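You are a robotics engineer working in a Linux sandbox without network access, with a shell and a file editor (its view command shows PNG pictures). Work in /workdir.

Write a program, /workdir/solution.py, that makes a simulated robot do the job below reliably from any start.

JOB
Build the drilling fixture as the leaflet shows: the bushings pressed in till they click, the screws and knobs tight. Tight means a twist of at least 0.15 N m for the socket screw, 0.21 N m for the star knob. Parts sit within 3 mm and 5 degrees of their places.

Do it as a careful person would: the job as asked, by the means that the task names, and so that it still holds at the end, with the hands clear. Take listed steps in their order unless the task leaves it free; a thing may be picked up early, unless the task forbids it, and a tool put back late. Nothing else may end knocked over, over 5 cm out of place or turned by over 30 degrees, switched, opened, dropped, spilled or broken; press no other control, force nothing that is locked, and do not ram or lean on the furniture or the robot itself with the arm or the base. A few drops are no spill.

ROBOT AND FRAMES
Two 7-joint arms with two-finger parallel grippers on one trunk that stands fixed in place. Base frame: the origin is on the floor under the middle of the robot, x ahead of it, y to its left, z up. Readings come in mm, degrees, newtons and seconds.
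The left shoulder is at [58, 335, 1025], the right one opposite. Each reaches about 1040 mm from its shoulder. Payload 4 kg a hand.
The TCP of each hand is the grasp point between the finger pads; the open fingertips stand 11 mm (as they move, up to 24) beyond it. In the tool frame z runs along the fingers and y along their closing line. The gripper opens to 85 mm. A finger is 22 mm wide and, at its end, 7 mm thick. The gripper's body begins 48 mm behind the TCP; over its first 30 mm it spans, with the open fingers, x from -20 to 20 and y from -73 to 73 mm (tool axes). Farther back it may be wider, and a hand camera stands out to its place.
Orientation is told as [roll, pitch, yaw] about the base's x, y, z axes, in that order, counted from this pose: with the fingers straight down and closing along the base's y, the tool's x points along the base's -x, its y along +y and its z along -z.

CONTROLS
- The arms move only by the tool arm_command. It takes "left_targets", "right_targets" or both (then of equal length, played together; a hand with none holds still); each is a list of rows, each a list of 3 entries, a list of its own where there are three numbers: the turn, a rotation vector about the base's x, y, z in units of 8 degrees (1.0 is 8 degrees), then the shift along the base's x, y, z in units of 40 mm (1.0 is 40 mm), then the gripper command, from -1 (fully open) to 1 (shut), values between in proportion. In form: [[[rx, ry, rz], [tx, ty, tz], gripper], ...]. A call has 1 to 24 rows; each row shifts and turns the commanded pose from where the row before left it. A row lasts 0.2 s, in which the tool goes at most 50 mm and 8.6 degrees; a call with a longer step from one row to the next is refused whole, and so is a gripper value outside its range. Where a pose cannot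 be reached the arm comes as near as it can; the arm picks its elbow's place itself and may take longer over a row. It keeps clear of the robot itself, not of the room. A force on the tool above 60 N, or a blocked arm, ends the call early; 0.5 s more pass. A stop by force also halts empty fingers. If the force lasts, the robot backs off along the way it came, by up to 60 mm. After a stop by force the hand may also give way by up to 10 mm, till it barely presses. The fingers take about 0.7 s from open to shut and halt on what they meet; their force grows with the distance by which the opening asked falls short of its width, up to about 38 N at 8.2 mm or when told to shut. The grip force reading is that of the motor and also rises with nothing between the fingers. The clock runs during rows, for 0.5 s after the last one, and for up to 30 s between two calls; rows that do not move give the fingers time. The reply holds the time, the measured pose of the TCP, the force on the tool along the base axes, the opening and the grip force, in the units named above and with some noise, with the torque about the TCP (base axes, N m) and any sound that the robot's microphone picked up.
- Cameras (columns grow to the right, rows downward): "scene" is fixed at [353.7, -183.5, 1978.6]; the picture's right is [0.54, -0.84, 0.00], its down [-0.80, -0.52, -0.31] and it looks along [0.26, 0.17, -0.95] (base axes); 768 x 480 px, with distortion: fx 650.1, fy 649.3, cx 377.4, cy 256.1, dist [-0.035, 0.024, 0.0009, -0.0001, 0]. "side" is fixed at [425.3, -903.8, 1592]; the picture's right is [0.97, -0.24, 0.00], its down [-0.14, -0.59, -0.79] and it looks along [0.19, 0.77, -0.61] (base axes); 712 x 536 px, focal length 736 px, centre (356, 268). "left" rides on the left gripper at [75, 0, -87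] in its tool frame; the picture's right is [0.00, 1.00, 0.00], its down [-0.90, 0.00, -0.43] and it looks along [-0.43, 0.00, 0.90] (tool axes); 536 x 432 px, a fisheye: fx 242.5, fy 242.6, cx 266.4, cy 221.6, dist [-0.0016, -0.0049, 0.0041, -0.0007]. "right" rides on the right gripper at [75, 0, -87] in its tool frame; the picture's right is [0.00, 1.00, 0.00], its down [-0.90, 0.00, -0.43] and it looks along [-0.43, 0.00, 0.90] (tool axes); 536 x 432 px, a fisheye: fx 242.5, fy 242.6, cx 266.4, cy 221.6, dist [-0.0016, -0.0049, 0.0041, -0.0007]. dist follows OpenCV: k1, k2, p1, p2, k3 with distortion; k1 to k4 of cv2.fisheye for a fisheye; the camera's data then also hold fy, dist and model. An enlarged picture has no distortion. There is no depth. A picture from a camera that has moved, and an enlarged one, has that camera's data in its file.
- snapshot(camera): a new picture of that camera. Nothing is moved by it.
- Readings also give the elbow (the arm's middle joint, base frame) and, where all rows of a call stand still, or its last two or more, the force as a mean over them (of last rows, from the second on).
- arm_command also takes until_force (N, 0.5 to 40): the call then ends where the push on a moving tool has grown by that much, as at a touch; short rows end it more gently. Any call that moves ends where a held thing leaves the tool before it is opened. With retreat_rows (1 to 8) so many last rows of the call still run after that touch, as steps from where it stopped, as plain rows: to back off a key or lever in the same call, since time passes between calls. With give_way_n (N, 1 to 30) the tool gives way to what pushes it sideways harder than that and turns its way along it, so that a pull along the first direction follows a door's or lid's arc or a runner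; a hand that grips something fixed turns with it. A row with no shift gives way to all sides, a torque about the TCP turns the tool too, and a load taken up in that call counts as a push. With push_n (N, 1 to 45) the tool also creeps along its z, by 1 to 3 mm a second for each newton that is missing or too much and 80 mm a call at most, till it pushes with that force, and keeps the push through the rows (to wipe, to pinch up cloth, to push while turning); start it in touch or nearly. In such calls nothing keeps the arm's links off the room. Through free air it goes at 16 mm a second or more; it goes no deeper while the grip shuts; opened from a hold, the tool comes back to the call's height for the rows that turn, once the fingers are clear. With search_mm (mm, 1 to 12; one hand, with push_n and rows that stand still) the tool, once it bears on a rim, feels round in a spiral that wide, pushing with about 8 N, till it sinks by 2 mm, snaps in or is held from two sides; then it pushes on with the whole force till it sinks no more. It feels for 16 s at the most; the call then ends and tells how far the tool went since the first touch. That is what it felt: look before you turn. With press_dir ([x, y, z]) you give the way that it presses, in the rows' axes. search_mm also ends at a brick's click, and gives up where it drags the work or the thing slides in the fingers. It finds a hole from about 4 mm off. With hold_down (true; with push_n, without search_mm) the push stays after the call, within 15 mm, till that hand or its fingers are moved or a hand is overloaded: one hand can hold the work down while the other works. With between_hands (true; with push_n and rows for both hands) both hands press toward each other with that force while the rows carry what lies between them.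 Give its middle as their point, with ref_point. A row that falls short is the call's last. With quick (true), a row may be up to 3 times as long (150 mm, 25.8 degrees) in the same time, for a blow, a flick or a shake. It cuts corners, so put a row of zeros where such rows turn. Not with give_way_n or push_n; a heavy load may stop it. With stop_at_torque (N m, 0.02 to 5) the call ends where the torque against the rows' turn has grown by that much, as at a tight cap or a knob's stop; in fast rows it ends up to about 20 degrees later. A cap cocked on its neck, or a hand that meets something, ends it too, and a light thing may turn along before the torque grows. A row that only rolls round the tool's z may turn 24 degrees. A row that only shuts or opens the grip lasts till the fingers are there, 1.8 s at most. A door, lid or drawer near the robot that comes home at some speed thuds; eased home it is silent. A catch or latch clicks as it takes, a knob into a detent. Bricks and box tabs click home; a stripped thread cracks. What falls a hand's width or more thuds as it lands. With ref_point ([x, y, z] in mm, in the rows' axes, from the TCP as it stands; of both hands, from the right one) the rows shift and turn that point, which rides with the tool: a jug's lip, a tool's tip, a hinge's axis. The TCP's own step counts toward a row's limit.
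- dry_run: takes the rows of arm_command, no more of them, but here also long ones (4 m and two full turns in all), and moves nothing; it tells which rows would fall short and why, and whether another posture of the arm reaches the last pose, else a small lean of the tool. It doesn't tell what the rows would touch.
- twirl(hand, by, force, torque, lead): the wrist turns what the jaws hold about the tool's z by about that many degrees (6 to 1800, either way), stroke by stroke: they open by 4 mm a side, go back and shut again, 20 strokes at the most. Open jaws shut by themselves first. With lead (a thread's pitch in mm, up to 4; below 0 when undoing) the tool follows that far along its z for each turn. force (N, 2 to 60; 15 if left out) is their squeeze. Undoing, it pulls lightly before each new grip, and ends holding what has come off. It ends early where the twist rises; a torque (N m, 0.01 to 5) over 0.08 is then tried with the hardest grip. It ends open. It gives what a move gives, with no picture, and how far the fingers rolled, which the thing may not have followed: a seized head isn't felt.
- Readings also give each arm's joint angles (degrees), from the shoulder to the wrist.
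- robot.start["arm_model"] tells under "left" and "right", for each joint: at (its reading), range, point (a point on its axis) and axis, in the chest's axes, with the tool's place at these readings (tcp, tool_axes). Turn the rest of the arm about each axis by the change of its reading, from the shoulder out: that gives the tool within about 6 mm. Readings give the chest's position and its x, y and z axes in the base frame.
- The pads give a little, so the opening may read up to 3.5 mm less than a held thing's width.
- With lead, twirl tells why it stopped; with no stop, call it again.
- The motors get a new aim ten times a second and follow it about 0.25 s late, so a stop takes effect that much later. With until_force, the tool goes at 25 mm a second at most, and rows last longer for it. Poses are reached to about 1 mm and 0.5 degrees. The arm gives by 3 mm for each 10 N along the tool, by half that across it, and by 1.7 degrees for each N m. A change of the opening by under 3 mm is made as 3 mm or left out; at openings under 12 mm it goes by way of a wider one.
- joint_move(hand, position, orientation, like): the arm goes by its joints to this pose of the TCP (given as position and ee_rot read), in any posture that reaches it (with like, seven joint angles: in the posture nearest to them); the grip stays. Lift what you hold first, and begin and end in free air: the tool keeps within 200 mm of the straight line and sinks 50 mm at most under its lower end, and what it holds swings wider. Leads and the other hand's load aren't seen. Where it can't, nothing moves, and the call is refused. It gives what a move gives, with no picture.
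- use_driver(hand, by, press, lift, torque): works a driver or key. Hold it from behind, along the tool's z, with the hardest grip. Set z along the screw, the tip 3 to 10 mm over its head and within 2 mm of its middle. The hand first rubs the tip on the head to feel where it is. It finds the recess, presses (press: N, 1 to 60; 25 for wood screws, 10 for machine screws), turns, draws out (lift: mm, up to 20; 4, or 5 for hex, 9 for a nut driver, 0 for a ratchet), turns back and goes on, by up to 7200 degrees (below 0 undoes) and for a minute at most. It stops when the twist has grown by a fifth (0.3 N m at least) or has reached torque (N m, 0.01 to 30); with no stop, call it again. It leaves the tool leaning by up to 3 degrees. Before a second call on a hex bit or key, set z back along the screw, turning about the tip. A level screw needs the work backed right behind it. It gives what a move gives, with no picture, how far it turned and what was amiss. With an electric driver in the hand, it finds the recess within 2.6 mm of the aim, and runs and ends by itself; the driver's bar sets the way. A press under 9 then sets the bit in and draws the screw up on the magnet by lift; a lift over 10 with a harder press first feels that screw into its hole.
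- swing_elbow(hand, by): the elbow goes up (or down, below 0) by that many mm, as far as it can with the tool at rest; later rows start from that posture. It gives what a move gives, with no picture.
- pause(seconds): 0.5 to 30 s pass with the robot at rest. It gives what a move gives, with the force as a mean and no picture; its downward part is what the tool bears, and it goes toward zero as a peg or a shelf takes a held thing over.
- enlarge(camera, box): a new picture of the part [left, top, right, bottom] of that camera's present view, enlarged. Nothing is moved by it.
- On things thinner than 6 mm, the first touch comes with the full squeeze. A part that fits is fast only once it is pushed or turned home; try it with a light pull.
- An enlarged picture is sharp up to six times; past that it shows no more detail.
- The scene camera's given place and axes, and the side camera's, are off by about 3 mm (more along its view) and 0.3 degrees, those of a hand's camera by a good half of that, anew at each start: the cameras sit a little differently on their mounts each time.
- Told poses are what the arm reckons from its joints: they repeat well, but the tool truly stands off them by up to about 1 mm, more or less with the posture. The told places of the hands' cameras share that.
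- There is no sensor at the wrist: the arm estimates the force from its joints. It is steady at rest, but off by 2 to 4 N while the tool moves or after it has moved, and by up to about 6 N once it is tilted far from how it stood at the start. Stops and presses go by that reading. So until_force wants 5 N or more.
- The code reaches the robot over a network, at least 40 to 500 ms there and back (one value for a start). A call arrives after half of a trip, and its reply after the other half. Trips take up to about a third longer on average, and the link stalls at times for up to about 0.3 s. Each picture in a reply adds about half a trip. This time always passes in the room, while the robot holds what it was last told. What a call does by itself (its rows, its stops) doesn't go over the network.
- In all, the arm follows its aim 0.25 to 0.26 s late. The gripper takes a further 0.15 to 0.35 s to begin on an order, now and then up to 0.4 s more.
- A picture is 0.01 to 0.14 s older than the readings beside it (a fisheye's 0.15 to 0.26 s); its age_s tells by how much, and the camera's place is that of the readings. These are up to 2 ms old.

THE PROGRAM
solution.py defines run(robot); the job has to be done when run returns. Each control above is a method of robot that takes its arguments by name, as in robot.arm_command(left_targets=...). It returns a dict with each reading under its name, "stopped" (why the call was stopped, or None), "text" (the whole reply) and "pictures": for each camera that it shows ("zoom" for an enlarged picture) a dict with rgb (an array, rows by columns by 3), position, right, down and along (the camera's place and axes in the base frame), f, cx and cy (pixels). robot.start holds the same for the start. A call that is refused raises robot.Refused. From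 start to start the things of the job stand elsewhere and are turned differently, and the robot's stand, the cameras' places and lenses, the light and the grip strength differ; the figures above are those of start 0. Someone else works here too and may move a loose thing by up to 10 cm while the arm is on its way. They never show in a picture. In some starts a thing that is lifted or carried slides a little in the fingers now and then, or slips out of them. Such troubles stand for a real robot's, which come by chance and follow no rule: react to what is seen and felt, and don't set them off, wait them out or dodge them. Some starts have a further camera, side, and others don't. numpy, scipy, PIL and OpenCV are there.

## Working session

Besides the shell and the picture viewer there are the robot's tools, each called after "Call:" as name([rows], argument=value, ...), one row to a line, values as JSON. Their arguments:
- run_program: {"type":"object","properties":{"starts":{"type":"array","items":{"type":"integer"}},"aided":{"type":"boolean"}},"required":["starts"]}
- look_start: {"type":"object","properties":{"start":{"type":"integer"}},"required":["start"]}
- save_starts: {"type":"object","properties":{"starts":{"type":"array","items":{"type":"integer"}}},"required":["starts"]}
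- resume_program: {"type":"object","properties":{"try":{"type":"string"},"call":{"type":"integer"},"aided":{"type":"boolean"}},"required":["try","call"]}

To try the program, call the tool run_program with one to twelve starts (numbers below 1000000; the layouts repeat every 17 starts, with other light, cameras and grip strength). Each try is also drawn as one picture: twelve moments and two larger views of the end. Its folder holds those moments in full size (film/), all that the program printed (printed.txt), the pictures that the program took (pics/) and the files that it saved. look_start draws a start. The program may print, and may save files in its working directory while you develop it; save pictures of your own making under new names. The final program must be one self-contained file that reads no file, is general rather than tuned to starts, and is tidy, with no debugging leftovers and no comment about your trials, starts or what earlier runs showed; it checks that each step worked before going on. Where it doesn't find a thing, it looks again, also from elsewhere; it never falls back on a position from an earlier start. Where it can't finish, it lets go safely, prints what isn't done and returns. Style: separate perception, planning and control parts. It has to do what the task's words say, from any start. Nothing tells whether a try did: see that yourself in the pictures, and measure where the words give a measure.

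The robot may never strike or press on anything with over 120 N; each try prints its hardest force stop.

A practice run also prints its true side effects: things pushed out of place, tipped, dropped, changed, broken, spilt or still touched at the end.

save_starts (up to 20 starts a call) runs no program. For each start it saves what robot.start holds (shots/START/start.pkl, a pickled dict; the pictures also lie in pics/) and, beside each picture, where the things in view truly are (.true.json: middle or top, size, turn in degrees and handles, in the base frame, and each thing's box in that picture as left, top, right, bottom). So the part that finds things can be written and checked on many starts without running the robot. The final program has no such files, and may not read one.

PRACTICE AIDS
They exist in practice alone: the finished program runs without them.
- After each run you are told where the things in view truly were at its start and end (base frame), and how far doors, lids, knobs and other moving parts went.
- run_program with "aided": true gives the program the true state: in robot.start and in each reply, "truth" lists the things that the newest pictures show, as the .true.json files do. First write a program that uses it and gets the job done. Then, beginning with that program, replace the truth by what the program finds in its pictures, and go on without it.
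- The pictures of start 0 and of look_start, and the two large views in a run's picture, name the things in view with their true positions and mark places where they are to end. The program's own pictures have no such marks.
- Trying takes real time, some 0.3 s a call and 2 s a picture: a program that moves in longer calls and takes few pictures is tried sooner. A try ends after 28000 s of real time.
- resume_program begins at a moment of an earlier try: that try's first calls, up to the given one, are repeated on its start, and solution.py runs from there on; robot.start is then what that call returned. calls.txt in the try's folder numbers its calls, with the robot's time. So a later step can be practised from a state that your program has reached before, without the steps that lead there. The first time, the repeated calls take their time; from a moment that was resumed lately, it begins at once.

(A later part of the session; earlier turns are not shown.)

```bash
cd /workdir; cat src/d_planning.py
```

```text
# ======================================================================================
# Planning: reach, room, grasps, routes and viewpoints
# ======================================================================================

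FINGERS_DOWN = np.diag([-1.0, 1.0, -1.0])
CAMERA_IN_TOOL = np.array([75, 0, -87.5])
HOVER = 45      # height over a grasp from which the hand goes straight down


class Arm:
    """Kinematics of one arm with its elbow held up. Poses may come stacked."""
    UPPER, FORE, HAND, REACH = 421.0, 314.4, 309.5, 724.0

    def __init__(self, name, chest):
        self.name = name
        self.side = 1 if name == "left" else -1
        self.shoulder = np.asarray(chest) + (60, 330 * self.side, 0)
        self.rest = self.aimed(self.shoulder + (260, 270 * self.side, 55), -UP, 0)

    def wrist(self, poses):
        return poses[..., :3, 3] - self.HAND * poses[..., :3, 2]

    def elbow(self, poses, outward=0.27):
        reach = self.wrist(poses) - self.shoulder
        span = np.minimum(np.linalg.norm(reach, axis=-1, keepdims=True), self.REACH + 10)
        ahead = unit(reach)
        up = unit(UP - ahead * ahead[..., 2:])
        along = (self.UPPER ** 2 - self.FORE ** 2 + span ** 2) / (2 * span)
        out = np.sqrt(np.maximum(self.UPPER ** 2 - along ** 2, 1))
        return self.shoulder + along * ahead + out * unit(up + outward * self.side * np.cross(up, ahead))

    def joints(self, poses):
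        elbow, z, s = self.elbow(poses), poses[..., :3, 2], self.side
        upper, fore = unit(elbow - self.shoulder), unit(self.wrist(poses) - elbow)
        second, fourth, sixth = unit(np.cross(UP, upper)), unit(np.cross(upper, fore)), unit(np.cross(fore, z))
        return np.stack([-s * np.degrees(np.arctan2(upper[..., 1], upper[..., 0])), angle_between(UP, upper),
                         s * signed_angle(second, fourth, upper), angle_between(upper, fore),
                         s * signed_angle(fourth, sixth, fore), angle_between(fore, z),
                         s * signed_angle(sixth, -poses[..., :3, 1], z)], axis=-1)

    def untwisted(self, position, z):
        """The tool's x at which the last joint is about in the middle of its range."""
        outward = unit((position - self.HAND * z - self.shoulder) * (1, 1, 0))
        return outward - (z - UP) * np.sum(outward * z, axis=-1, keepdims=True) / np.maximum(1 - z[..., 2:], 1e-6)

    def twist(self, poses):
        z = poses[..., :3, 2]
        return signed_angle(self.untwisted(poses[..., :3, 3], z), poses[..., :3, 0], z)

    def aimed(self, position, z, twist):
        x = turn(z * twist) @ self.untwisted(position, z)
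        return pose_of(position, np.c_[x, np.cross(z, x), z])

    def strain(self, poses, lift=0):
        """How awkward poses are, also when raised by lift; inf where the arm cannot take them."""
        wrist = self.wrist(poses) - self.shoulder
        span = np.maximum(np.linalg.norm(wrist, axis=-1), np.linalg.norm(wrist + lift * UP, axis=-1))
        lean, twist = angle_between(poses[..., :3, 2], -UP), np.abs(self.twist(poses))
        joints = np.abs(self.joints(poses))
        droop = joints[..., 5] * np.cos(np.radians(joints[..., 4]))     # near 0 the wrist may flip over
        inward = -self.side * wrist[..., 1]
        possible = ((span < self.REACH) & (wrist[..., 0] > 190) & (inward < 480) & (lean < 62) & (twist < 140)
                    & (droop > 8) & (joints[..., 5] < 108) & (joints[..., 6] < 155) & (joints[..., 3] < 135))
        cost = ((lean / 45) ** 2 + (twist / 150) ** 2 + ramp(span, 690, 750) + 1.5 * ramp(inward, 280, 480)
                + ramp(droop, 25, 0) + ramp(joints[..., 5], 90, 120) + ramp(joints[..., 6], 115, 165))
        return np.where(possible, cost, np.inf)

    def within_reach(self, pose):
        """The pose, leaned toward the shoulder as far as the arm needs it."""
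        for _ in range(40):
            toward = self.shoulder - self.wrist(pose)
            if length(toward) <= self.REACH + 2:
                break
            pose = turned(pose, turn(0.7 * unit(np.cross(toward, pose[:3, 2]))))
        return pose

    def skeleton(self, pose, elbow=None):
        """Points along the arm, all of which lies within some 55 mm of them; an unknown elbow may swing out."""
        wrist = self.wrist(pose)
        elbows = [self.elbow(pose, outward) for outward in (0, 1.2)] if elbow is None else [elbow]
        links = [np.linspace(end, elbow, 8) for elbow in elbows for end in (self.shoulder, wrist)]
        hand = apply(pose, [(0, 0, -30), (0, 25, -60), (0, -25, -60), (55, 0, -100)])
        return np.concatenate([*links, np.linspace(wrist, hand[0], 7), hand])


@lru_cache(maxsize=None)
def feelers(gap):
    """Points all over the hand, and the extra room that each wants."""
    solids = gripper(gap).shape.solids
    rules = [(2.5, 0)] * 2 + [(4, 0.5)] * 2 + [(8, 3)] * 2 + [(14, 9)] * (len(solids) - 6)
    clouds = [solid.skin(spacing) for solid, (spacing, _) in zip(solids, rules)]
    return np.concatenate(clouds), np.repeat([extra for _, extra in rules], [len(c) for c in clouds])


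def room(points, world, extra=0.0, enough=30.0):
    """The least distance of points from the things of the world, up to a distance that is enough."""
    extra = np.broadcast_to(extra, len(points))
    least = enough
    for thing in world.things:
        shape, margin = thing.kind.shape, max(least, 0) + extra.max()
        near = ((points - thing.middle) ** 2).sum(axis=1) < (shape.radius + margin) ** 2
        local, wanted = apply(inverse(thing.pose), points[near]), extra[near]
        for solid in shape.solids if len(local) else ():
            close = np.flatnonzero(local[:, 2] < solid.bounds[1][2] + margin)
            close = close[((local[close] > solid.bounds[0] - margin)
                           & (local[close] < solid.bounds[1] + margin)).all(axis=1)]
            if len(close):
                least = min(least, (solid.distance(local[close]) - wanted[close]).min())
    return least


def hand_room(pose, gap, world, enough=30.0):
    points, extra = feelers(round(gap))
    return room(apply(pose, points), world, extra, enough)


def arm_room(arm, pose, other):
    """The room between an arm and the skeleton of the other one."""
    return np.linalg.norm(arm.skeleton(pose)[:, None] - other, axis=2).min() - 125


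def plan_route(arm, start, goal, gap, load, world, other):
    """A path up, across and down that goes no higher than need be, or None; load is points in the tool frame."""
    wanted = 12.0 if len(load) else 25.0

    def room_at(pose):
        around_load = room(apply(pose, load), world, 0, wanted) if len(load) else wanted
        return min(hand_room(pose, gap, world, wanted), around_load, arm_room(arm, pose, other))

    def leg(a, b):
        twists = arm.twist(a), arm.twist(b)
        bend = turn_vector(swing(a[:3, 2], b[:3, 2]))
        count = int(max(pose_gap(a, b)[0] / 24, (length(bend) + abs(twists[1] - twists[0])) / 7)) + 1
        poses = [arm.within_reach(arm.aimed(a[:3, 3] + t * (b - a)[:3, 3], turn(t * bend) @ a[:3, 2],
                                            np.interp(t, (0, 1), twists)))
                 for t in np.arange(1, count) / count]
        return [pose for p, q in zip([a] + poses, poses + [b]) for pose in line(p, q, 45, 8.3)]

    needed = min(room_at(start), room_at(goal)) - 1
    best, most = None, -np.inf
    for rise in (None, 0, 15, 30, 50, 75, 100, 130, 170, 220):
        corners = [start, goal]
        if rise is not None:
            top = max(start[2, 3], goal[2, 3]) + rise
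            corners[1:1] = [arm.within_reach(shifted(p, (top - p[2, 3]) * UP)) for p in corners if p[2, 3] < top - 1]
        path = [pose for a, b in zip(corners, corners[1:]) for pose in leg(a, b) + [b]][:-1]
        if arm.joints(np.array(path))[:, 5].max() > 113:
            continue
        least = min(room_at(pose) for pose in path)
        if least >= needed:
            return path
        if least > most:
            best, most = path, least
    return best if most > min(4, needed - 4) else None


def bearing(azimuth, slope):
    """The direction that lies so many degrees off the vertical, toward an azimuth."""
    return turn(azimuth * UP) @ turn(slope * EY) @ UP


def viewpoints(arm, start, target, radius, dislike, world, other, screens=(), twists=range(-120, 121, 30)):
    """Distinct tool poses from which the hand camera sees a ball around a target, the best first.

    dislike(direction) is the cost of looking from that direction; screens may hide the target."""
    directions = [bearing(azimuth, slope) for slope in (15, 30, 45, 60, 70) for azimuth in range(0, 360, 20)]
    sights = [unit((-0.2, aside, 1)) for aside in ((0, 0.5, -0.5) if radius < 60 else (0,))]
    poses, costs = [], []
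    for direction in sorted(directions, key=dislike)[:45]:
        starts = target + 12 * direction + np.r_[np.eye(3), -np.eye(3)] * 4
        hidden = np.isfinite(World(screens).cast(starts, starts + 190 * direction)[0]).mean()
        for twist, sight in itertools.product(twists, sights):
            rotation = arm.aimed(target, -UP, twist)[:3, :3]
            rotation = swing(rotation @ sight, -direction) @ rotation
            for further in (0, 50, 110):
                eye = target + (175 + 0.8 * radius + further) * direction
                poses.append(pose_of(eye - rotation @ CAMERA_IN_TOOL, rotation))
                costs.append(dislike(direction) + 6 * hidden + further / 100 + 0.3 * abs(sight[1]))
    poses = np.array(poses)
    costs = costs + 0.4 * arm.strain(poses) + np.abs(arm.twist(poses) - arm.twist(start)) / 250
    offered = []
    for margin, count in ((70, 250), (25, len(poses))):
        for pose in poses[np.argsort(costs)[:min(count, np.isfinite(costs).sum())]]:
            if (all(length(arm.wrist(pose) - wrist) > 90 for wrist in offered)
                    and arm_room(arm, pose, other) > margin and hand_room(pose, 85, world) > 25):
                offered.append(arm.wrist(pose))
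                yield pose


@dataclass(eq=False)
class Grasp:
    tool: np.ndarray        # the tool's pose in the part's frame
    width: float
    opening: float
    cost: float
    exact: bool = True      # whether the part can be fitted from this grasp


@lru_cache(maxsize=None)
def grasps_of(kind):
    """The grasps in which the pads lie square to a part; the hand may lean about their closing line."""
    across, _, height = kind.shape.size

    def grasp(point, rotation, width, aside, depth, cost):
        rotation = rotation @ FINGERS_DOWN
        tool = pose_of(point - rotation @ (aside, 0, tip_reach(width) - depth), rotation)
        return Grasp(tool, width, width + 9, cost)

    leans = range(-170, 181, 10)
    if not kind.small:
        return [grasp((0, along, height / 2), turn(lean * EX) @ turn(side * UP), across, 0, depth,
                      (along / 45) ** 2 + abs(depth - 4) / 5 + abs(lean) / 60)
                for lean in range(-40, 41, 10) for side in (90, -90)
                for along in (0, 20, -20, 45, -45) for depth in (4, 2, 0, -2)]
    if kind is KNOB:
        return [grasp(18 * UP, turn(spin * UP) @ turn(lean * EY), width, 0, depth, cost + abs(depth - 7) / 5)
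                for lean in leans for spin, width, cost in ((0, 31.1, 0), (30, 36, 1)) for depth in (7, 4)]
    head = kind.shape.solids[0].bounds[1][2] / 2 * UP
    return [grasp(head, turn(lean * EY), across, aside, depth, (aside / 12) ** 2 + ((5.5 - depth) / 4) ** 2)
            for lean in leans for aside in (0, 4, -4, 7, -7) for depth in (5.2, 3.8, 2.8, 1.5)]


def rough_grasps(kind, pose, arms):
    """Pinches of a part askew, which serve only to get it out of an awkward spot; the best come first."""
    middle = apply(pose, kind.shape.middle)
    surface = kind.shape.points if kind.small else kind.shape.solids[0].skin(2.5)
    points = apply(pose, surface[np.abs(surface[:, 1]) < 36]) - middle
    heading = np.degrees(np.arctan2(pose[1, 1], pose[0, 1]))
    yaws = np.arange(0, 360, 6) if kind.small else (heading, heading + 180)
    tools = np.array([pose_of(middle, turn(yaw * UP) @ turn(roll * EX) @ turn(lean * EY) @ FINGERS_DOWN)
                      for yaw in yaws for roll in range(-24, 25, 8 if kind.small else 3)
                      for lean in range(-48, 49, 8)])
    strains = np.min([arm.strain(tools, HOVER) for arm in arms], axis=0)
    asides = np.arange(-21, 21.1, 1.5)
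    found = []
    for rotation, strain in zip(tools[np.isfinite(strains), :3, :3], strains[np.isfinite(strains)]):
        local, up = points @ rotation, rotation[2]

        def extent(among, y=local[:, 1]):
            return np.where(among, y, 99).min(axis=1), np.where(among, y, -99).max(axis=1)

        beside = np.abs(local[:, 0] - asides[:, None]) - 11
        low, high = extent(beside < 2.5 + 4 * abs(up[0]))
        centres, openings = (low + high) / 2, high - low + 5
        depths = (points[:, 2].min() + 1 - asides * up[0] - centres * up[1]
                  + 11 * abs(up[0]) + (openings / 2 + 7) * abs(up[1])) / up[2]
        off_pad = np.maximum(beside, local[:, 2] - depths[:, None])
        low, high = extent(off_pad < 0)
        touches = [(off_pad < 0) & (np.abs(local[:, 1] - y[:, None]) < 0.3) for y in (low, high)]
        first, second = (touch @ local / np.maximum(touch.sum(axis=1, keepdims=True), 1) for touch in touches)
        slants = angle_between(second - first, EY)
        wedge = np.ptp(extent(off_pad < 1.5), axis=0) - (high - low)
        margin = np.minimum(np.abs(high - low - np.ptp(extent(off_pad < -1.5), axis=0)), 2)
        costs = (1 + (slants / 18) ** 2 + wedge + 0.7 * margin + (asides / 20) ** 2) * (0.8 + (high - low) / 60)
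        for i in np.flatnonzero((high - low > 7) & (slants < 28) & (wedge < 1.1)):
            width = high[i] - low[i]
            tool = pose_of(middle + rotation @ (asides[i], centres[i], depths[i] - tip_reach(width)), rotation)
            found.append((costs[i] + strain, Grasp(inverse(pose) @ tool, width, openings[i], costs[i], False)))
    return sorted(found, key=lambda entry: entry[0])


def crowding(tool, grasp, world):
    """The cost of what stands around the fingers in a grasp and on the way down to it."""
    if any(hand_room(tool, gap, world, 1) < 0.7 for gap in (grasp.opening, grasp.width)):
        return np.inf
    around = min(hand_room(shifted(tool, lift * UP), grasp.opening, world, 5) for lift in (4, 25, HOVER))
    return np.inf if around < 0.7 else 2.5 * float(ramp(around, 4.5, 0.7)) ** 2


def roomy_rough_grasps(thing, world, arms, count=12):
    kept = []
    for cost, grasp in rough_grasps(thing.kind, thing.pose, arms)[:12000]:
        if len(kept) == count and cost > kept[-1][0]:
            break
        cost += crowding(thing.pose @ grasp.tool, grasp, world)
        if np.isfinite(cost):
            kept = sorted(kept + [(cost, grasp)], key=lambda entry: entry[0])[:count]
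    return [grasp for _, grasp in kept]


class Station:
    """A pose of a part, and the ways in which each arm can have each grasp on the part there."""

    def __init__(self, kind, pose, grasps, world, fitting=False, tried=()):
        self.grasps, self.world, self.fitting, self.tried = grasps, world, fitting, tried
        step = 15 if kind.symmetry == 0 or (fitting and kind.small) else kind.symmetry
        self.likes = np.array([pose @ pose_of(rotation=turn(spin * UP)) for spin in range(0, 360, step)])
        self.floor = apply(pose, kind.shape.corners)[:, 2].min()
        self.tables, self.known = {}, {}

    def strains(self, arm):
        """The arm's strain for each grasp and each of the part's like poses; what was tried in vain costs more."""
        if arm not in self.tables:
            tools = self.likes @ np.array([grasp.tool for grasp in self.grasps])[:, None]
            lowest = tools[..., 2, 3] + 23 * tools[..., 2, 2] - 11 * np.abs(tools[..., 2, :2]).sum(axis=-1)
            usable = (tools[..., 2, 2] < -0.5) & (lowest > self.floor - 3)
            usable &= np.array([[grasp.exact or not self.fitting] for grasp in self.grasps])
            tools = tools[usable]
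            repeats = sum((np.linalg.norm((tools - tool)[:, :3], axis=1) < (0.3, 0.3, 0.3, 40)).all(axis=1)
                          for tool in self.tried)
            self.tables[arm] = np.full(usable.shape, np.inf)
            self.tables[arm][usable] = arm.strain(tools, HOVER) + 2 * np.abs(tools[:, 2, 1]) + 0.6 * repeats
        return self.tables[arm]

    def access(self, arm, index):
        """The cost and the tool pose of the best way to have a grasp here."""
        if (arm, index) not in self.known:
            grasp, strains = self.grasps[index], self.strains(arm)[index]
            best = np.inf, None
            for like in np.argsort(strains)[:10]:
                if strains[like] >= best[0] - 0.2:
                    break
                tool = self.likes[like] @ grasp.tool
                best = min(best, (strains[like] + crowding(tool, grasp, self.world), tool), key=lambda way: way[0])
            self.known[arm, index] = best
        return self.known[arm, index]


@dataclass
class Transfer:
    """One pick and one put."""
    cost: float = np.inf
    arm: Arm = None
    grasp: Grasp = None
    pick: np.ndarray = None
    put: np.ndarray = None
    fitting: bool = False


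def transfer_bounds(arm, source, target):
    return (source.strains(arm).min(axis=1) + target.strains(arm).min(axis=1)
            + [grasp.cost for grasp in source.grasps])


def best_transfer(arms, source, target, limit=np.inf):
    options = sorted((bound, index, arm.name, arm) for arm in arms
                     for index, bound in enumerate(transfer_bounds(arm, source, target)) if bound < limit)
    best = Transfer()
    for bound, index, _, arm in options:
        if bound >= best.cost:
            break
        first, second = (target, source) if target.fitting else (source, target)
        if np.isfinite(first.access(arm, index)[0]):
            cost = source.grasps[index].cost + first.access(arm, index)[0] + second.access(arm, index)[0]
            if cost < best.cost:
                best = Transfer(cost, arm, source.grasps[index], source.access(arm, index)[1],
                                target.access(arm, index)[1], target.fitting)
    return best


def resting_places(kind, world, arms):
    """Poses in which a part could be laid on free board, a few handy spots for each way of lying."""
    board = world.the(BOARD)

    def grid(border, step):
        x, y = (np.arange(-half, half + 1, step) for half in board.kind.shape.size[:2] / 2 + border)
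        return apply(board.pose, np.stack(np.meshgrid(x, y, 0), axis=-1).reshape(-1, 3))

    ground, spots = grid(110, 6), grid(-45, 10)
    taken = cKDTree(ground[world.height_under(ground) > board.pose[2, 3] + 2])
    far = np.array([np.linalg.norm((spots - arm.shoulder)[:, :2], axis=1) for arm in arms])
    costs = np.abs(np.r_[far, far.max(axis=0, keepdims=True)] - 600)
    keel = np.outer([0] if kind.small else np.linspace(-112, 112, 17), EY)
    for tilt, yaw in itertools.product(kind.tilts, range(0, 360, 30)):
        if tilt == 180 or (tilt == 0 and yaw >= max(kind.symmetry, 1)):
            continue
        rotation = turn(yaw * UP) @ turn(tilt * EX)
        spare = taken.query(spots[:, None] + keel @ rotation.T)[0].min(axis=1) - (44 if kind.small else 33)
        free = np.flatnonzero(spare > 0)
        for spot in {free[(cost - 2 * np.minimum(spare, 20))[free].argmin()] for cost in costs if len(free)}:
            yield world.settle(kind, pose_of(spots[spot] - rotation @ kind.shape.middle, rotation))


def plan_transfer(thing, seat, world, arms, keep_free=(), tried=()):
    """The next transfer toward a seat: straight there, or to a place from which that goes better.

    Without a seat the part is only moved off the things in keep_free. tried holds tool poses to be shunned."""
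    kind, world = thing.kind, world.without(thing)
    crowded = World(world.things + list(keep_free))
    if kind.symmetry == 0 and abs(thing.pose[2, 2]) < 0.95:
        level = unit(np.cross(UP, thing.pose[:3, 2]))
        thing.pose = pose_of(thing.pose[:3, 3], np.c_[level, np.cross(thing.pose[:3, 2], level), thing.pose[:3, 2]])
    grasps = grasps_of(kind)
    source = Station(kind, thing.pose, grasps, world, tried=tried)
    goal = None if seat is None else Station(kind, seat, grasps, world, True, tried)
    best = Transfer() if seat is None else best_transfer(arms, source, goal)
    detour, least = 2.5, best.cost
    if least < detour + 1.5:
        return best
    lifts = grasps + roomy_rough_grasps(thing, world, arms)
    source = Station(kind, thing.pose, lifts, world, tried=tried)

    def bound(a, b):
        return 0 if b is None else min(transfer_bounds(arm, a, b).min() for arm in arms)

    stops = []
    for pose in resting_places(kind, crowded, arms):
        arrival, departure = Station(kind, shifted(pose, 2 * UP), lifts, crowded), Station(kind, pose, grasps, crowded)
        dead_end = 20 - 5 * pose[2, 2]
        stops.append((bound(source, arrival) + min(bound(departure, goal), dead_end), arrival, departure, dead_end))
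    for rank, (estimate, arrival, departure, dead_end) in enumerate(sorted(stops, key=lambda stop: stop[0])):
        if detour + estimate >= least or (rank > 12 and least < 16):
            break
        first = best_transfer(arms, source, arrival, least - detour)
        if detour + first.cost < least:
            onward = 0 if goal is None else min(best_transfer(arms, departure, goal).cost, dead_end)
            if detour + first.cost + onward < least:
                best, least = first, detour + first.cost + onward
    return best


def plan_put_aside(arm, thing, grasp, origin, world):
    """The tool pose at which a held part can be laid on free board or back at its origin, or None."""
    world = world.without(thing)
    for drop in (2, 7, 14):
        stations = [Station(thing.kind, shifted(pose, drop * UP), [grasp], world)
                    for pose in [origin, *resting_places(thing.kind, world, [arm])]]
        cost, tool = min((s.access(arm, 0) for s in stations), key=lambda way: way[0], default=(np.inf, None))
        if np.isfinite(cost):
            return tool
    return None


def upright_like(pose, seat, kind):
    """The pose in a seat that takes the least turning of a part."""
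    if kind.small:
        return pose_of(seat[:3, 3], swing(pose[:3, 2], seat[:3, 2]) @ pose[:3, :3])
    likes = [seat @ pose_of(rotation=turn(spin * UP)) for spin in range(0, 360, kind.symmetry)]
    return min(likes, key=lambda like: pose_gap(like, pose)[1])


def plan_work_place(world, arms):
    """The nearest pose of the base at which an upright hand reaches every seat with ease."""
    base, board = world.the(BASE).pose, World([world.the(BOARD)])
    plate = BASE.shape.points[BASE.shape.owner == 0] * (1, 1, 0) + 5 * UP

    def cost(shift):
        pose = shifted(base, shift)
        span = max(min(length((seat.pose(pose)[:3, 3] - arm.shoulder)[:2]) for arm in arms) for seat in SEATS)
        return length(shift) + abs(shift[1]) + 10 * max(span - 692, 0) + 300 * (4 - room(apply(pose, plate), board, 0, 4))

    return shifted(base, min(((x, y, 0) for x in range(0, -200, -5) for y in range(-30, 31, 10)), key=cost))


def free_runs(thing, world):
    """Shifts after which a part still has room for a finger before it, those toward the robot first."""
    ways = [side * unit(thing.pose[:3, 0] * (1, 1, 0)) for side in (1, -1)]
    if thing.kind.small:
        ways = np.c_[circle(12), np.zeros(12)]
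    points, others = apply(thing.pose, thing.kind.shape.points) + 3 * UP, world.without(thing)
    farthest = 52 if thing.kind.small else 124
    for way in sorted(ways, key=lambda way: way[0]):
        blocked = next((far for far in range(8, farthest, 4) if room(points + far * way, others) < -1), farthest)
        if blocked > 28 and apply(inverse(world.the(BOARD).pose), thing.middle + blocked * way)[0] > -190:
            yield (blocked - 24) * way


def plan_push(thing, shift, world, arms):
    """The arm and the first and last pose of shut fingers that push a thing along, or None."""
    way, others = unit(shift), world.without(thing)
    floor = thing.middle[2] - thing.kind.shape.size[2] / 2
    heading = np.degrees(np.arctan2(way[1], way[0]))
    options = []
    for yaw, lean in itertools.product(range(0, 360, 90), range(-10, 46, 5)):
        rotation = turn(heading * UP) @ turn(lean * EY) @ turn(yaw * UP) @ FINGERS_DOWN
        start = pose_of(thing.middle - tip_reach(0) * rotation[:, 2], rotation)
        start = shifted(start, (floor + 4 - apply(start, feelers(0)[0])[:, 2].min()) * UP)
        while hand_room(start, 0, World([thing]), 5) < 5:
            start = shifted(start, -way)
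        path = np.array([start] + line(start, shifted(start, shift + 5 * way), 8))
        if min(hand_room(pose, 0, others, 3) for pose in path) > 2:
            options += [(arm.strain(path, HOVER).max(), arm, path[0], path[-1]) for arm in arms]
    best = min(options, key=lambda option: option[0], default=[np.inf])
    return best[1:] if np.isfinite(best[0]) else None


def plan_slide(bridge, change, world, arms):
    """The grasp on the mounted bridge by which the base is moved."""
    grasps, around = grasps_of(BRIDGE), world.without(bridge)
    return best_transfer(arms, Station(BRIDGE, bridge.pose, grasps, around),
                         Station(BRIDGE, change @ bridge.pose, grasps, World([world.the(BOARD)])))
```

```bash
cd /workdir; cat src/b_parts.py src/e_control.py
```

```text
@dataclass(frozen=True)
class Colour:
    """Ranges of hue (degrees) and saturation, and the least brightness."""
    hue: tuple
    saturation: tuple
    brightness: float


BLACK = Colour((-180, 180), (0, 1), 0)
PALE_WOOD = Colour((20, 100), (0.0, 0.42), 0.55)
BROWN = Colour((0, 35), (0.17, 0.7), 0.15)


@dataclass(eq=False)
class Kind:
    """What is known of a sort of thing before it is seen."""
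    name: str
    shape: Shape
    colour: Colour = None
    symmetry: int = 360     # the smallest turn about its z that leaves it alike; 0 if it is round
    tilts: tuple = (0,)     # angles between its z and the vertical at which it can lie
    balance: float = 0.0    # z of its centre of mass

    @property
    def small(self):
        return self.shape.radius < 40


@dataclass(eq=False)
class Thing:
    kind: Kind
    pose: np.ndarray
    built_in: bool = False

    @property
    def middle(self):
        return apply(self.pose, self.kind.shape.middle)


def mismatch(kind, a, b):
    """The farthest that a point of a thing moves from one pose to another."""
    return np.linalg.norm(apply(a, kind.shape.corners) - apply(b, kind.shape.corners), axis=1).max()


def through(holes, top, bottom=0):
    return [(x, y, z, r, facing) for x, y, r in holes for z, facing in ((top, 1), (bottom, -1))]


def peg(radius, height, shank_radius, shank_length, bore=0):
    """A head on a shank, with the origin under the head."""
    head = lathe([(0, radius), (height - 0.9, radius), (height, radius - 0.9)])
    shank = lathe([(-shank_length, shank_radius - 1.1), (1.1 - shank_length, shank_radius),
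                   (0, shank_radius)], tinted=not bore)
    return Shape([head, shank], through([(0, 0, bore)], height, -shank_length) if bore else (), 1.0)


def bushing(name, colour, radius, bore):
    return Kind(name, peg(radius, 11, radius - 3.5, 13, bore), colour, 0, (0, 90, 74, 180), 2)


def knob_shape():
    star = circle(72) * (16.56 + 1.44 * np.cos(np.arange(72) * np.pi / 6))[:, None]
    shape = Shape([Solid(star, [(11, 0.9), (12.9, 1), (23.35, 1), (25, 0.92)]),
                   lathe([(0, 10.3), (11, 10.3)])], [(0, 0, 0, 4, -1)], 1.0)
    shape.sharp &= shape.owner != 0
    return shape


def base_shape():
    solids = [box((-75, 75), (-120, 120), (0, 18))]
    holes = [(-56, y, 18, 4.1, 1) for y in (-45, 0, 45)]
    for side in (1, -1):
        solids += [box((-36, -4), (90 * side - 22, 90 * side + 22), (18, 40), False),
                   lathe([(40, 3), (46.8, 3), (48, 1.8)], (-14, 101 * side), False),
                   lathe([(18, 3.9), (55, 3.9), (56, 2.9)], (50, 70 * side), False)]
        holes.append((-20, 80 * side, 40, 4, 1))
    shape = Shape(solids, holes, 3.0)
    shape.sharp &= np.isin(shape.owner, (0, 1, 4))
    return shape


def board_shape():
    """The parts board with its rack, two rests and the hex key in its stand."""
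    solids = [box((-170, 170), (-350, 350), (-9, 0)),
              box((-132, 128), (-220, -170), (0, 22), False),
              box((-63, -53), (160, 278), (0, 7), False),
              box((53, 63), (160, 278), (0, 7), False),
              box((20, 70), (-310, -260), (0, 50), False),
              box((42, 48), (-288, -282), (50, 100), False),
              box((7, 83), (-295, -275), (100, 120), False)]
    rack = ((-105, 8), (-58, 9.5), (-10, 6.5), (32, 4.5), (70, 4.5), (108, 4.5))
    return Shape(solids, [(x, -195, 22, r, 1) for x, r in rack], 5.0)


BENCH = Kind("bench", Shape([box((-230, 450), (-700, 650), (-40, 0))], spacing=500))
BOARD = Kind("parts board", board_shape(), BROWN)
LEAFLET = Kind("leaflet", Shape([box((0, 3), (-210, 210), (2, 264), slant=0.53)], spacing=6),
               Colour((-180, 180), (0, 0.25), 0.35))
BASE = Kind("base", base_shape(), PALE_WOOD)
BRIDGE = Kind("bridge", Shape([box((-16, 16), (-112, 112), (0, 14))], through(
    [(6, 101, 3.05), (0, 80, 4.3), (0, 38, 6.05), (0, 0, 7.55), (0, -38, 9.05), (0, -80, 4.3),
     (6, -101, 3.05)], 14), 3.0), Colour((186, 228), (0.3, 1), 0.25), balance=7)
FENCE = Kind("fence", Shape([box((-14, 14), (-120, 120), (0, 22))],
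                            through([(0, 70, 4.5), (0, -70, 4.5)], 22), 3.0), BROWN, 180, balance=11)
SCREW = Kind("socket screw", peg(6.5, 8, 4, 25.5), BLACK, 0, (83, 180), -5)
PIN = Kind("stop pin", peg(7, 18, 4, 13), Colour((32, 58), (0.5, 1), 0.2), 0, (0, 90, 180), 6)
KNOB = Kind("star knob", knob_shape(), Colour((11, 35), (0.6, 1), 0.42), 60, (0, 90, 65, 180), 15)
RED = bushing("red bushing", Colour((-15, 10), (0.52, 1), 0.4), 9.5, 3)
YELLOW = bushing("yellow bushing", Colour((44, 64), (0.45, 1), 0.45), 11, 4)
GREEN = bushing("green bushing", Colour((105, 160), (0.3, 1), 0.18), 12.5, 5)
PARTS = {BRIDGE: 1, FENCE: 1, KNOB: 2, GREEN: 1, RED: 1, YELLOW: 1, PIN: 1, SCREW: 2}


@dataclass(eq=False)
class Seat:
    """Where a part belongs on the base, and three heights of the part over that place."""
    name: str
    kind: Kind
    place: tuple
    entry: float        # it begins to go into its hole or onto its pins
    release: float      # the fingers let go
    rest: float = 0.0   # it may stay this high until it is pressed or turned home

    def pose(self, base, height=0.0):
        return base @ pose_of(self.place + height * UP)


BRIDGE_SEAT = Seat("bridge", BRIDGE, (-20, 0, 40), 8, 0.6)
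SCREW_SEATS = [Seat("left screw", SCREW, (-20, 80, 54), 25.5, 12, 8),
               Seat("right screw", SCREW, (-20, -80, 54), 25.5, 12, 8)]
BUSHING_SEATS = [Seat(kind.name, kind, (-20, y, 54), 13, 5, 6) for kind, y in ((RED, 38), (YELLOW, 0), (GREEN, -38))]
FENCE_SEAT = Seat("fence", FENCE, (50, 0, 18), 38, 0.8)
KNOB_SEATS = [Seat("left knob", KNOB, (50, 70, 40), 16, 8.5, 8),
              Seat("right knob", KNOB, (50, -70, 40), 16, 8.5, 8)]
PIN_SEAT = Seat("stop pin", PIN, (-56, -45, 18), 13, 5, 6)
SEATS = [BRIDGE_SEAT, *SCREW_SEATS, *BUSHING_SEATS, FENCE_SEAT, *KNOB_SEATS, PIN_SEAT]


@dataclass
class Thread:
    """How the fingers take a screw or a knob to turn it, and the twist in N m at which it is tight."""
    width: float
    depth: float
    tight: float
    pitch: float = 1.25


THREADS = {SCREW: Thread(13, 6.3, 0.15), KNOB: Thread(31.1, 11, 0.21)}


def tip_reach(gap):
    """How far the fingertips stand beyond the TCP at an opening."""
    return float(np.interp(gap, [0, 13, 25, 40, 60, 85], [23.6, 24.2, 23.7, 22.4, 18.8, 11]))


@lru_cache(maxsize=None)
def gripper(gap):
    """The hand in its tool frame at an opening in whole mm; the fingers' solids come first."""
    tip, half = tip_reach(gap), gap / 2

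    def pair(x, y, z):
        return [box((-x, x), sorted(side * np.array(y)), z) for side in (1, -1)]

    return Kind("hand", Shape(pair(11, (half, half + 7), (tip - 38, tip))
                              + pair(7.5, (half, half + 13.5), (tip - 45, tip - 7))
                              + pair(14, (half, half + 33), (tip - 60, tip - 41))
                              + [box((-20, 20), (-73, 73), (-85, -48)),
                                 Solid(circle(12), [(-350, 50), (-85, 44)]),
                                 box((-52, -30), (-17, 17), (-120, -85)),
                                 box((30, 102), (-24, 24), (-130, -95)),
                                 box((85, 102), (-24, 24), (-95, -78))], spacing=50))


class World:
    """The things whose places are known."""

    def __init__(self, things=()):
        self.things = list(things)

    def add(self, kind, pose):
        self.things.append(Thing(kind, pose))
        return self.things[-1]

    def forget(self, thing):
        self.things = [t for t in self.things if t is not thing]

    def loose(self, kind):
        return [t for t in self.things if t.kind is kind and not t.built_in]

    def the(self, kind):
        return next(t for t in self.things if t.kind is kind)

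    def without(self, *things):
        return World(t for t in self.things if t not in things)

    def move_base(self, pose):
        """Takes note of a new place of the base and of all that is built onto it."""
        base = self.the(BASE)
        change = pose @ inverse(base.pose)
        for thing in self.things:
            if thing.built_in or thing is base:
                thing.pose = change @ thing.pose

    def cast(self, starts, ends):
        """How far along each segment (0 to 1, or inf) a thing is met, and that thing's index."""
        starts = np.broadcast_to(starts, ends.shape)
        nearest, met = np.full(len(ends), np.inf), np.full(len(ends), -1)
        for index, thing in enumerate(self.things):
            a, b = apply(inverse(thing.pose), starts), apply(inverse(thing.pose), ends)
            rays = unit(b - a)
            for solid in thing.kind.shape.solids:
                near = np.flatnonzero(np.linalg.norm(np.cross(rays, solid.middle - a), axis=1) < solid.radius)
                entry = solid.entry(a[near], b[near])
                closer = entry < nearest[near]
                nearest[near[closer]], met[near[closer]] = entry[closer], index
        return nearest, met

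    def height_under(self, points):
        """The height of the topmost surface at each point's x and y."""
        level = self.the(BENCH).pose[2, 3]
        ends = np.c_[points[:, :2], np.full(len(points), level)]
        return level + 90 * (1 - np.minimum(self.cast(ends + 90 * UP, ends)[0], 1))

    def hole_under(self, point):
        """The height of the topmost hole right under or over a point, if there is one."""
        rims = [apply(t.pose, hole[:3]) for t in self.things if not t.kind.small
                for hole in t.kind.shape.holes]
        return max((rim[2] for rim in rims if length((rim - point)[:2]) < 9), default=None)

    def settle(self, kind, pose):
        """The pose after the thing has sunk onto what is under it and tipped lengthwise to rest."""
        shape, centre = kind.shape, apply(pose, kind.balance * UP)
        upright = pose[2, 2] > 0.9
        rim = self.hole_under(pose[:3, 3]) if kind.small and upright else None
        if rim is not None:
            return shifted(pose, (rim - pose[2, 3]) * UP)
        along = unit(pose[:3, 1 if abs(pose[2, 2]) > 0.9 else 2] * (1, 1, 0))
        offsets = apply(pose, shape.points) - centre
        ahead, above = offsets @ along, offsets[:, 2]
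        stations = np.linspace(ahead.min() + 2, ahead.max() - 2, 49)
        keels = [centre + stations[:, None] * along + aside * np.cross(along, UP)
                 for aside in ((0,) if kind.small else (-12, 0, 12))]
        ground = np.max([self.height_under(keel) for keel in keels], axis=0)
        ground[ground > np.median(ground) + 17] = np.median(ground)
        ground = np.interp(ahead, stations, ground)

        def height(tip):
            return (ground - above * np.cos(np.radians(tip)) - ahead * np.sin(np.radians(tip))).max()

        tip = 0.0
        for step in (0.5, -0.5):
            while abs(tip) < 35 and height(tip + step) < height(tip):
                tip += step
        return shifted(turned(pose, turn(np.cross(along, UP) * tip), centre), (height(tip) - centre[2]) * UP)


# ======================================================================================
# Control: the hands and the cameras
# ======================================================================================


class Setback(Exception):
    """A step did not come out as it should."""


class Rig:
    """The robot's controls, its latest readings and the count of clicks that it has heard."""

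    def __init__(self, robot):
        self.robot, self.readings, self.clicks = robot, robot.start, 0
        self.at_rest = True
        self.hands = [Hand(self, Arm(name, robot.start["chest position"])) for name in ("left", "right")]
        self.arms = [hand.arm for hand in self.hands]
        self.overhead = Camera(self, "scene")

    def do(self, control, **arguments):
        try:
            reply = getattr(self.robot, control)(**arguments)
        except self.robot.Refused as refusal:
            raise Setback(f"{control} was refused: {refusal}") from None
        if "left_position" in reply:
            self.readings, self.at_rest = reply, control == "pause"
        self.clicks += any(sound in str(reply.get("heard")) for sound in ("snap", "click"))
        return reply

    def come_to_rest(self):
        if not self.at_rest:
            self.do("pause", seconds=0.6)

    def hand_of(self, arm):
        return self.hands[self.arms.index(arm)]


class Camera:
    def __init__(self, rig, name, hand=None):
        self.rig, self.name, self.hand = rig, name, hand
        self.lens = rig.robot.start["pictures"][name]
        self.size = np.array(self.lens["rgb"].shape[1::-1])
        self.mount = self.told_pose(self.lens) if hand is None else inverse(hand.pose) @ self.told_pose(self.lens)
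        self.error = np.eye(4)

    @staticmethod
    def told_pose(picture):
        axes = np.c_[picture["right"], picture["down"], picture["along"]]
        return pose_of(picture["position"], Rotation.from_matrix(axes).as_matrix())

    @property
    def pose(self):
        return (self.mount if self.hand is None else self.hand.pose @ self.mount) @ self.error

    def frame(self, centre, radius):
        """The part of the camera's whole picture that holds a ball."""
        local = apply(inverse(self.pose), centre)
        rim = local + np.c_[circle(12) * radius, np.zeros(12)] @ swing(UP, unit(local)).T
        off_axis = np.radians(np.minimum(angle_between(rim, UP), 85))
        pixels = unit(rim[:, :2]) * self.lens["f"] * (np.tan(off_axis) if self.hand is None else off_axis)[:, None]
        pixels += self.lens["cx"], self.lens["cy"]
        middle, half = (pixels.max(axis=0) + pixels.min(axis=0)) / 2, np.clip(np.ptp(pixels, axis=0) / 2, 40, None)
        return np.clip([middle - half, middle + half], 0, self.size)

    def look(self, centre, radius):
        self.rig.come_to_rest()
        frame = self.frame(centre, radius)
        if np.ptp(frame, axis=0).min() < 30:
            raise Setback(f"the {self.name} camera cannot see that place")
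        picture = self.rig.do("enlarge", camera=self.name, box=frame.ravel().tolist())["pictures"]["zoom"]
        hands = [Thing(gripper(round(max(hand.gap, 0))), hand.pose) for hand in self.rig.hands]
        return View(picture, self.told_pose(picture) @ self.error, centre, hands)

    def look_at(self, thing, margin=14):
        return self.look(thing.middle, thing.kind.shape.radius + margin)


class Hand:
    def __init__(self, rig, arm):
        self.rig, self.arm, self.name = rig, arm, arm.name
        self.opening = min(self.gap, 85)
        self.load = self.grasp = self.origin = None
        self.camera = Camera(rig, arm.name, self)

    def reading(self, name):
        return np.array(self.rig.readings[f"{self.name}_{name}"], float)

    @property
    def pose(self):
        attitude = Rotation.from_euler("xyz", self.reading("ee_rot"), degrees=True)
        return pose_of(self.reading("position"), attitude.as_matrix() @ FINGERS_DOWN)

    @property
    def gap(self):
        return float(self.reading("finger_gap"))

    @property
    def partner(self):
        return next(hand for hand in self.rig.hands if hand is not self)

    @property
    def skeleton(self):
        return self.arm.skeleton(self.pose, self.reading("elbow"))

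    def rows(self, poses):
        squeeze = 1 - 2 * float(self.opening) / 85
        return {f"{self.name}_targets": [
            [(turn_vector(b[:3, :3] @ a[:3, :3].T) / 8).tolist(), ((b - a)[:3, 3] / 40).tolist(), squeeze]
            for a, b in zip([self.pose] + poses, poses)]}

    def follow(self, poses, **options):
        """Moves through poses, one a row, and tells why the move was cut short, if it was."""
        stopped = None
        while poses and not stopped:
            poses = line(self.pose, poses[0], 45, 8.5) + poses[1:]
            stopped = self.rig.do("arm_command", **self.rows(poses[:24]), **options)["stopped"]
            poses = poses[24:]
            if self.load is not None:
                self.load.pose = self.pose @ inverse(self.grasp.tool)
                if not self.holds_something():
                    raise Setback(f"the {self.load.kind.name} is not between the fingers")
        return stopped

    def holds_something(self):
        return self.opening == 0 and self.gap > 5

    def glide(self, goal, pace=20):
        stopped = self.follow(line(self.pose, goal, pace))
        stopped = stopped or next((note for note in self.rig.readings if "out of reach" in note), None)
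        if stopped:
            raise Setback(f"the {self.name} hand was stopped: {stopped}")

    def rise(self, height=HOVER):
        """Goes straight up, slowly at first."""
        start, low = self.pose, shifted(self.pose, min(height, 16) * UP)
        stopped = self.follow(line(start, low, 4) + line(low, self.arm.within_reach(shifted(start, height * UP)), 12))
        if stopped:
            raise Setback(f"the {self.name} hand was stopped: {stopped}")

    def creep(self, goal, pace=2.0, force=8):
        """Moves slowly, stops at a touch, and tells whether the way was free."""
        return not self.follow(line(self.pose, goal, pace), until_force=force)

    def trim(self, goal, point, tolerance=0.35):
        """Goes to a pose nearby, again and again until a point that rides with the tool is on its mark."""
        local = apply(inverse(goal), point)
        for attempt in range(10):
            miss = (apply(self.pose, local) - point) * (1, 1, 0.6)
            if np.linalg.norm(miss, axis=-1).max() < tolerance * (1 + attempt / 12):
                return
            self.glide(goal, 8)

    def set_opening(self, opening):
        self.opening = float(np.clip(opening, 0, 85))
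        if opening > 0:
            self.load = self.grasp = None
        self.follow([self.pose])

    def twirl(self, **arguments):
        """Turns what is between the fingers; tells how far they rolled and whether it has begun to resist."""
        reply = self.rig.do("twirl", hand=self.name, **arguments)
        if reply["stopped"] and "twist" not in reply["stopped"]:
            raise Setback(f"the turning was stopped: {reply['stopped']}")
        return reply["fingers rolled"], bool(reply["stopped"]) or reply["fingers rolled"] < 100 * reply["strokes"]

    def twist_borne(self, angle):
        """Grips, turns clockwise by a small angle and measures the twist that goes away on letting go."""
        opening, start = self.opening, self.pose
        self.set_opening(0)
        self.follow([turned(self.pose, turn(part * angle * start[:3, 2])) for part in (1 / 3, 2 / 3, 1)])
        holding = self.reading("torque")
        self.set_opening(opening)
        return float((self.reading("torque") - holding) @ start[:3, 2])

    def travel(self, goal, world):
        self.travel_to_any([goal], world)

    def travel_to_any(self, goals, world):
        """Goes to the first of some poses to which there is a free route that the arm can follow."""
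        if max(pose_gap(self.pose, goals[0])) < 2:
            return
        path = self.first_route(goals, world)
        if path is None:
            self.rise(130 - hand_room(self.pose, max(self.gap, 0), world.without(self.load), 130))
            self.mend_posture()
            path = self.first_route(goals, world)
        if path is None:
            raise Setback(f"the {self.name} hand has no free way")
        stopped = self.follow(path)
        if stopped or max(pose_gap(self.pose, path[-1])) > 6:
            raise Setback(f"the {self.name} hand did not arrive: {stopped}")

    def first_route(self, goals, world):
        load = [] if self.load is None else apply(inverse(self.grasp.tool), self.load.kind.shape.points[::3])
        for goal in goals:
            path = plan_route(self.arm, self.pose, goal, max(self.gap, 0), load, world.without(self.load),
                              self.partner.skeleton)
            if path is not None and not self.falls_short(path):
                return path
        return None

    def falls_short(self, path):
        marks = path[::-1][::len(path) // 24 + 1][::-1]
        return any("fall short" in note for note in self.rig.do("dry_run", **self.rows(marks)))

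    def mend_posture(self):
        """Tries to bring the elbow back up while the tool stays where it is."""
        with suppress(Setback):
            self.rig.do("joint_move", hand=self.name, position=self.reading("position").tolist(),
                        orientation=self.reading("ee_rot").tolist(), like=self.arm.joints(self.pose).tolist())

    def retire(self, world):
        self.travel(self.arm.rest, world)
        if np.abs(self.reading("joint angles") - self.arm.joints(self.pose))[[1, 3, 4, 5, 6]].max() > 20:
            self.mend_posture()

    def go_to_see(self, target, radius, dislike, world, screens=(), **options):
        poses = list(itertools.islice(viewpoints(self.arm, self.pose, target, radius, dislike, world,
                                                 self.partner.skeleton, screens, **options), 5))
        if not poses:
            raise Setback(f"the {self.name} hand finds no place to look from")
        self.travel_to_any(poses, world)
```

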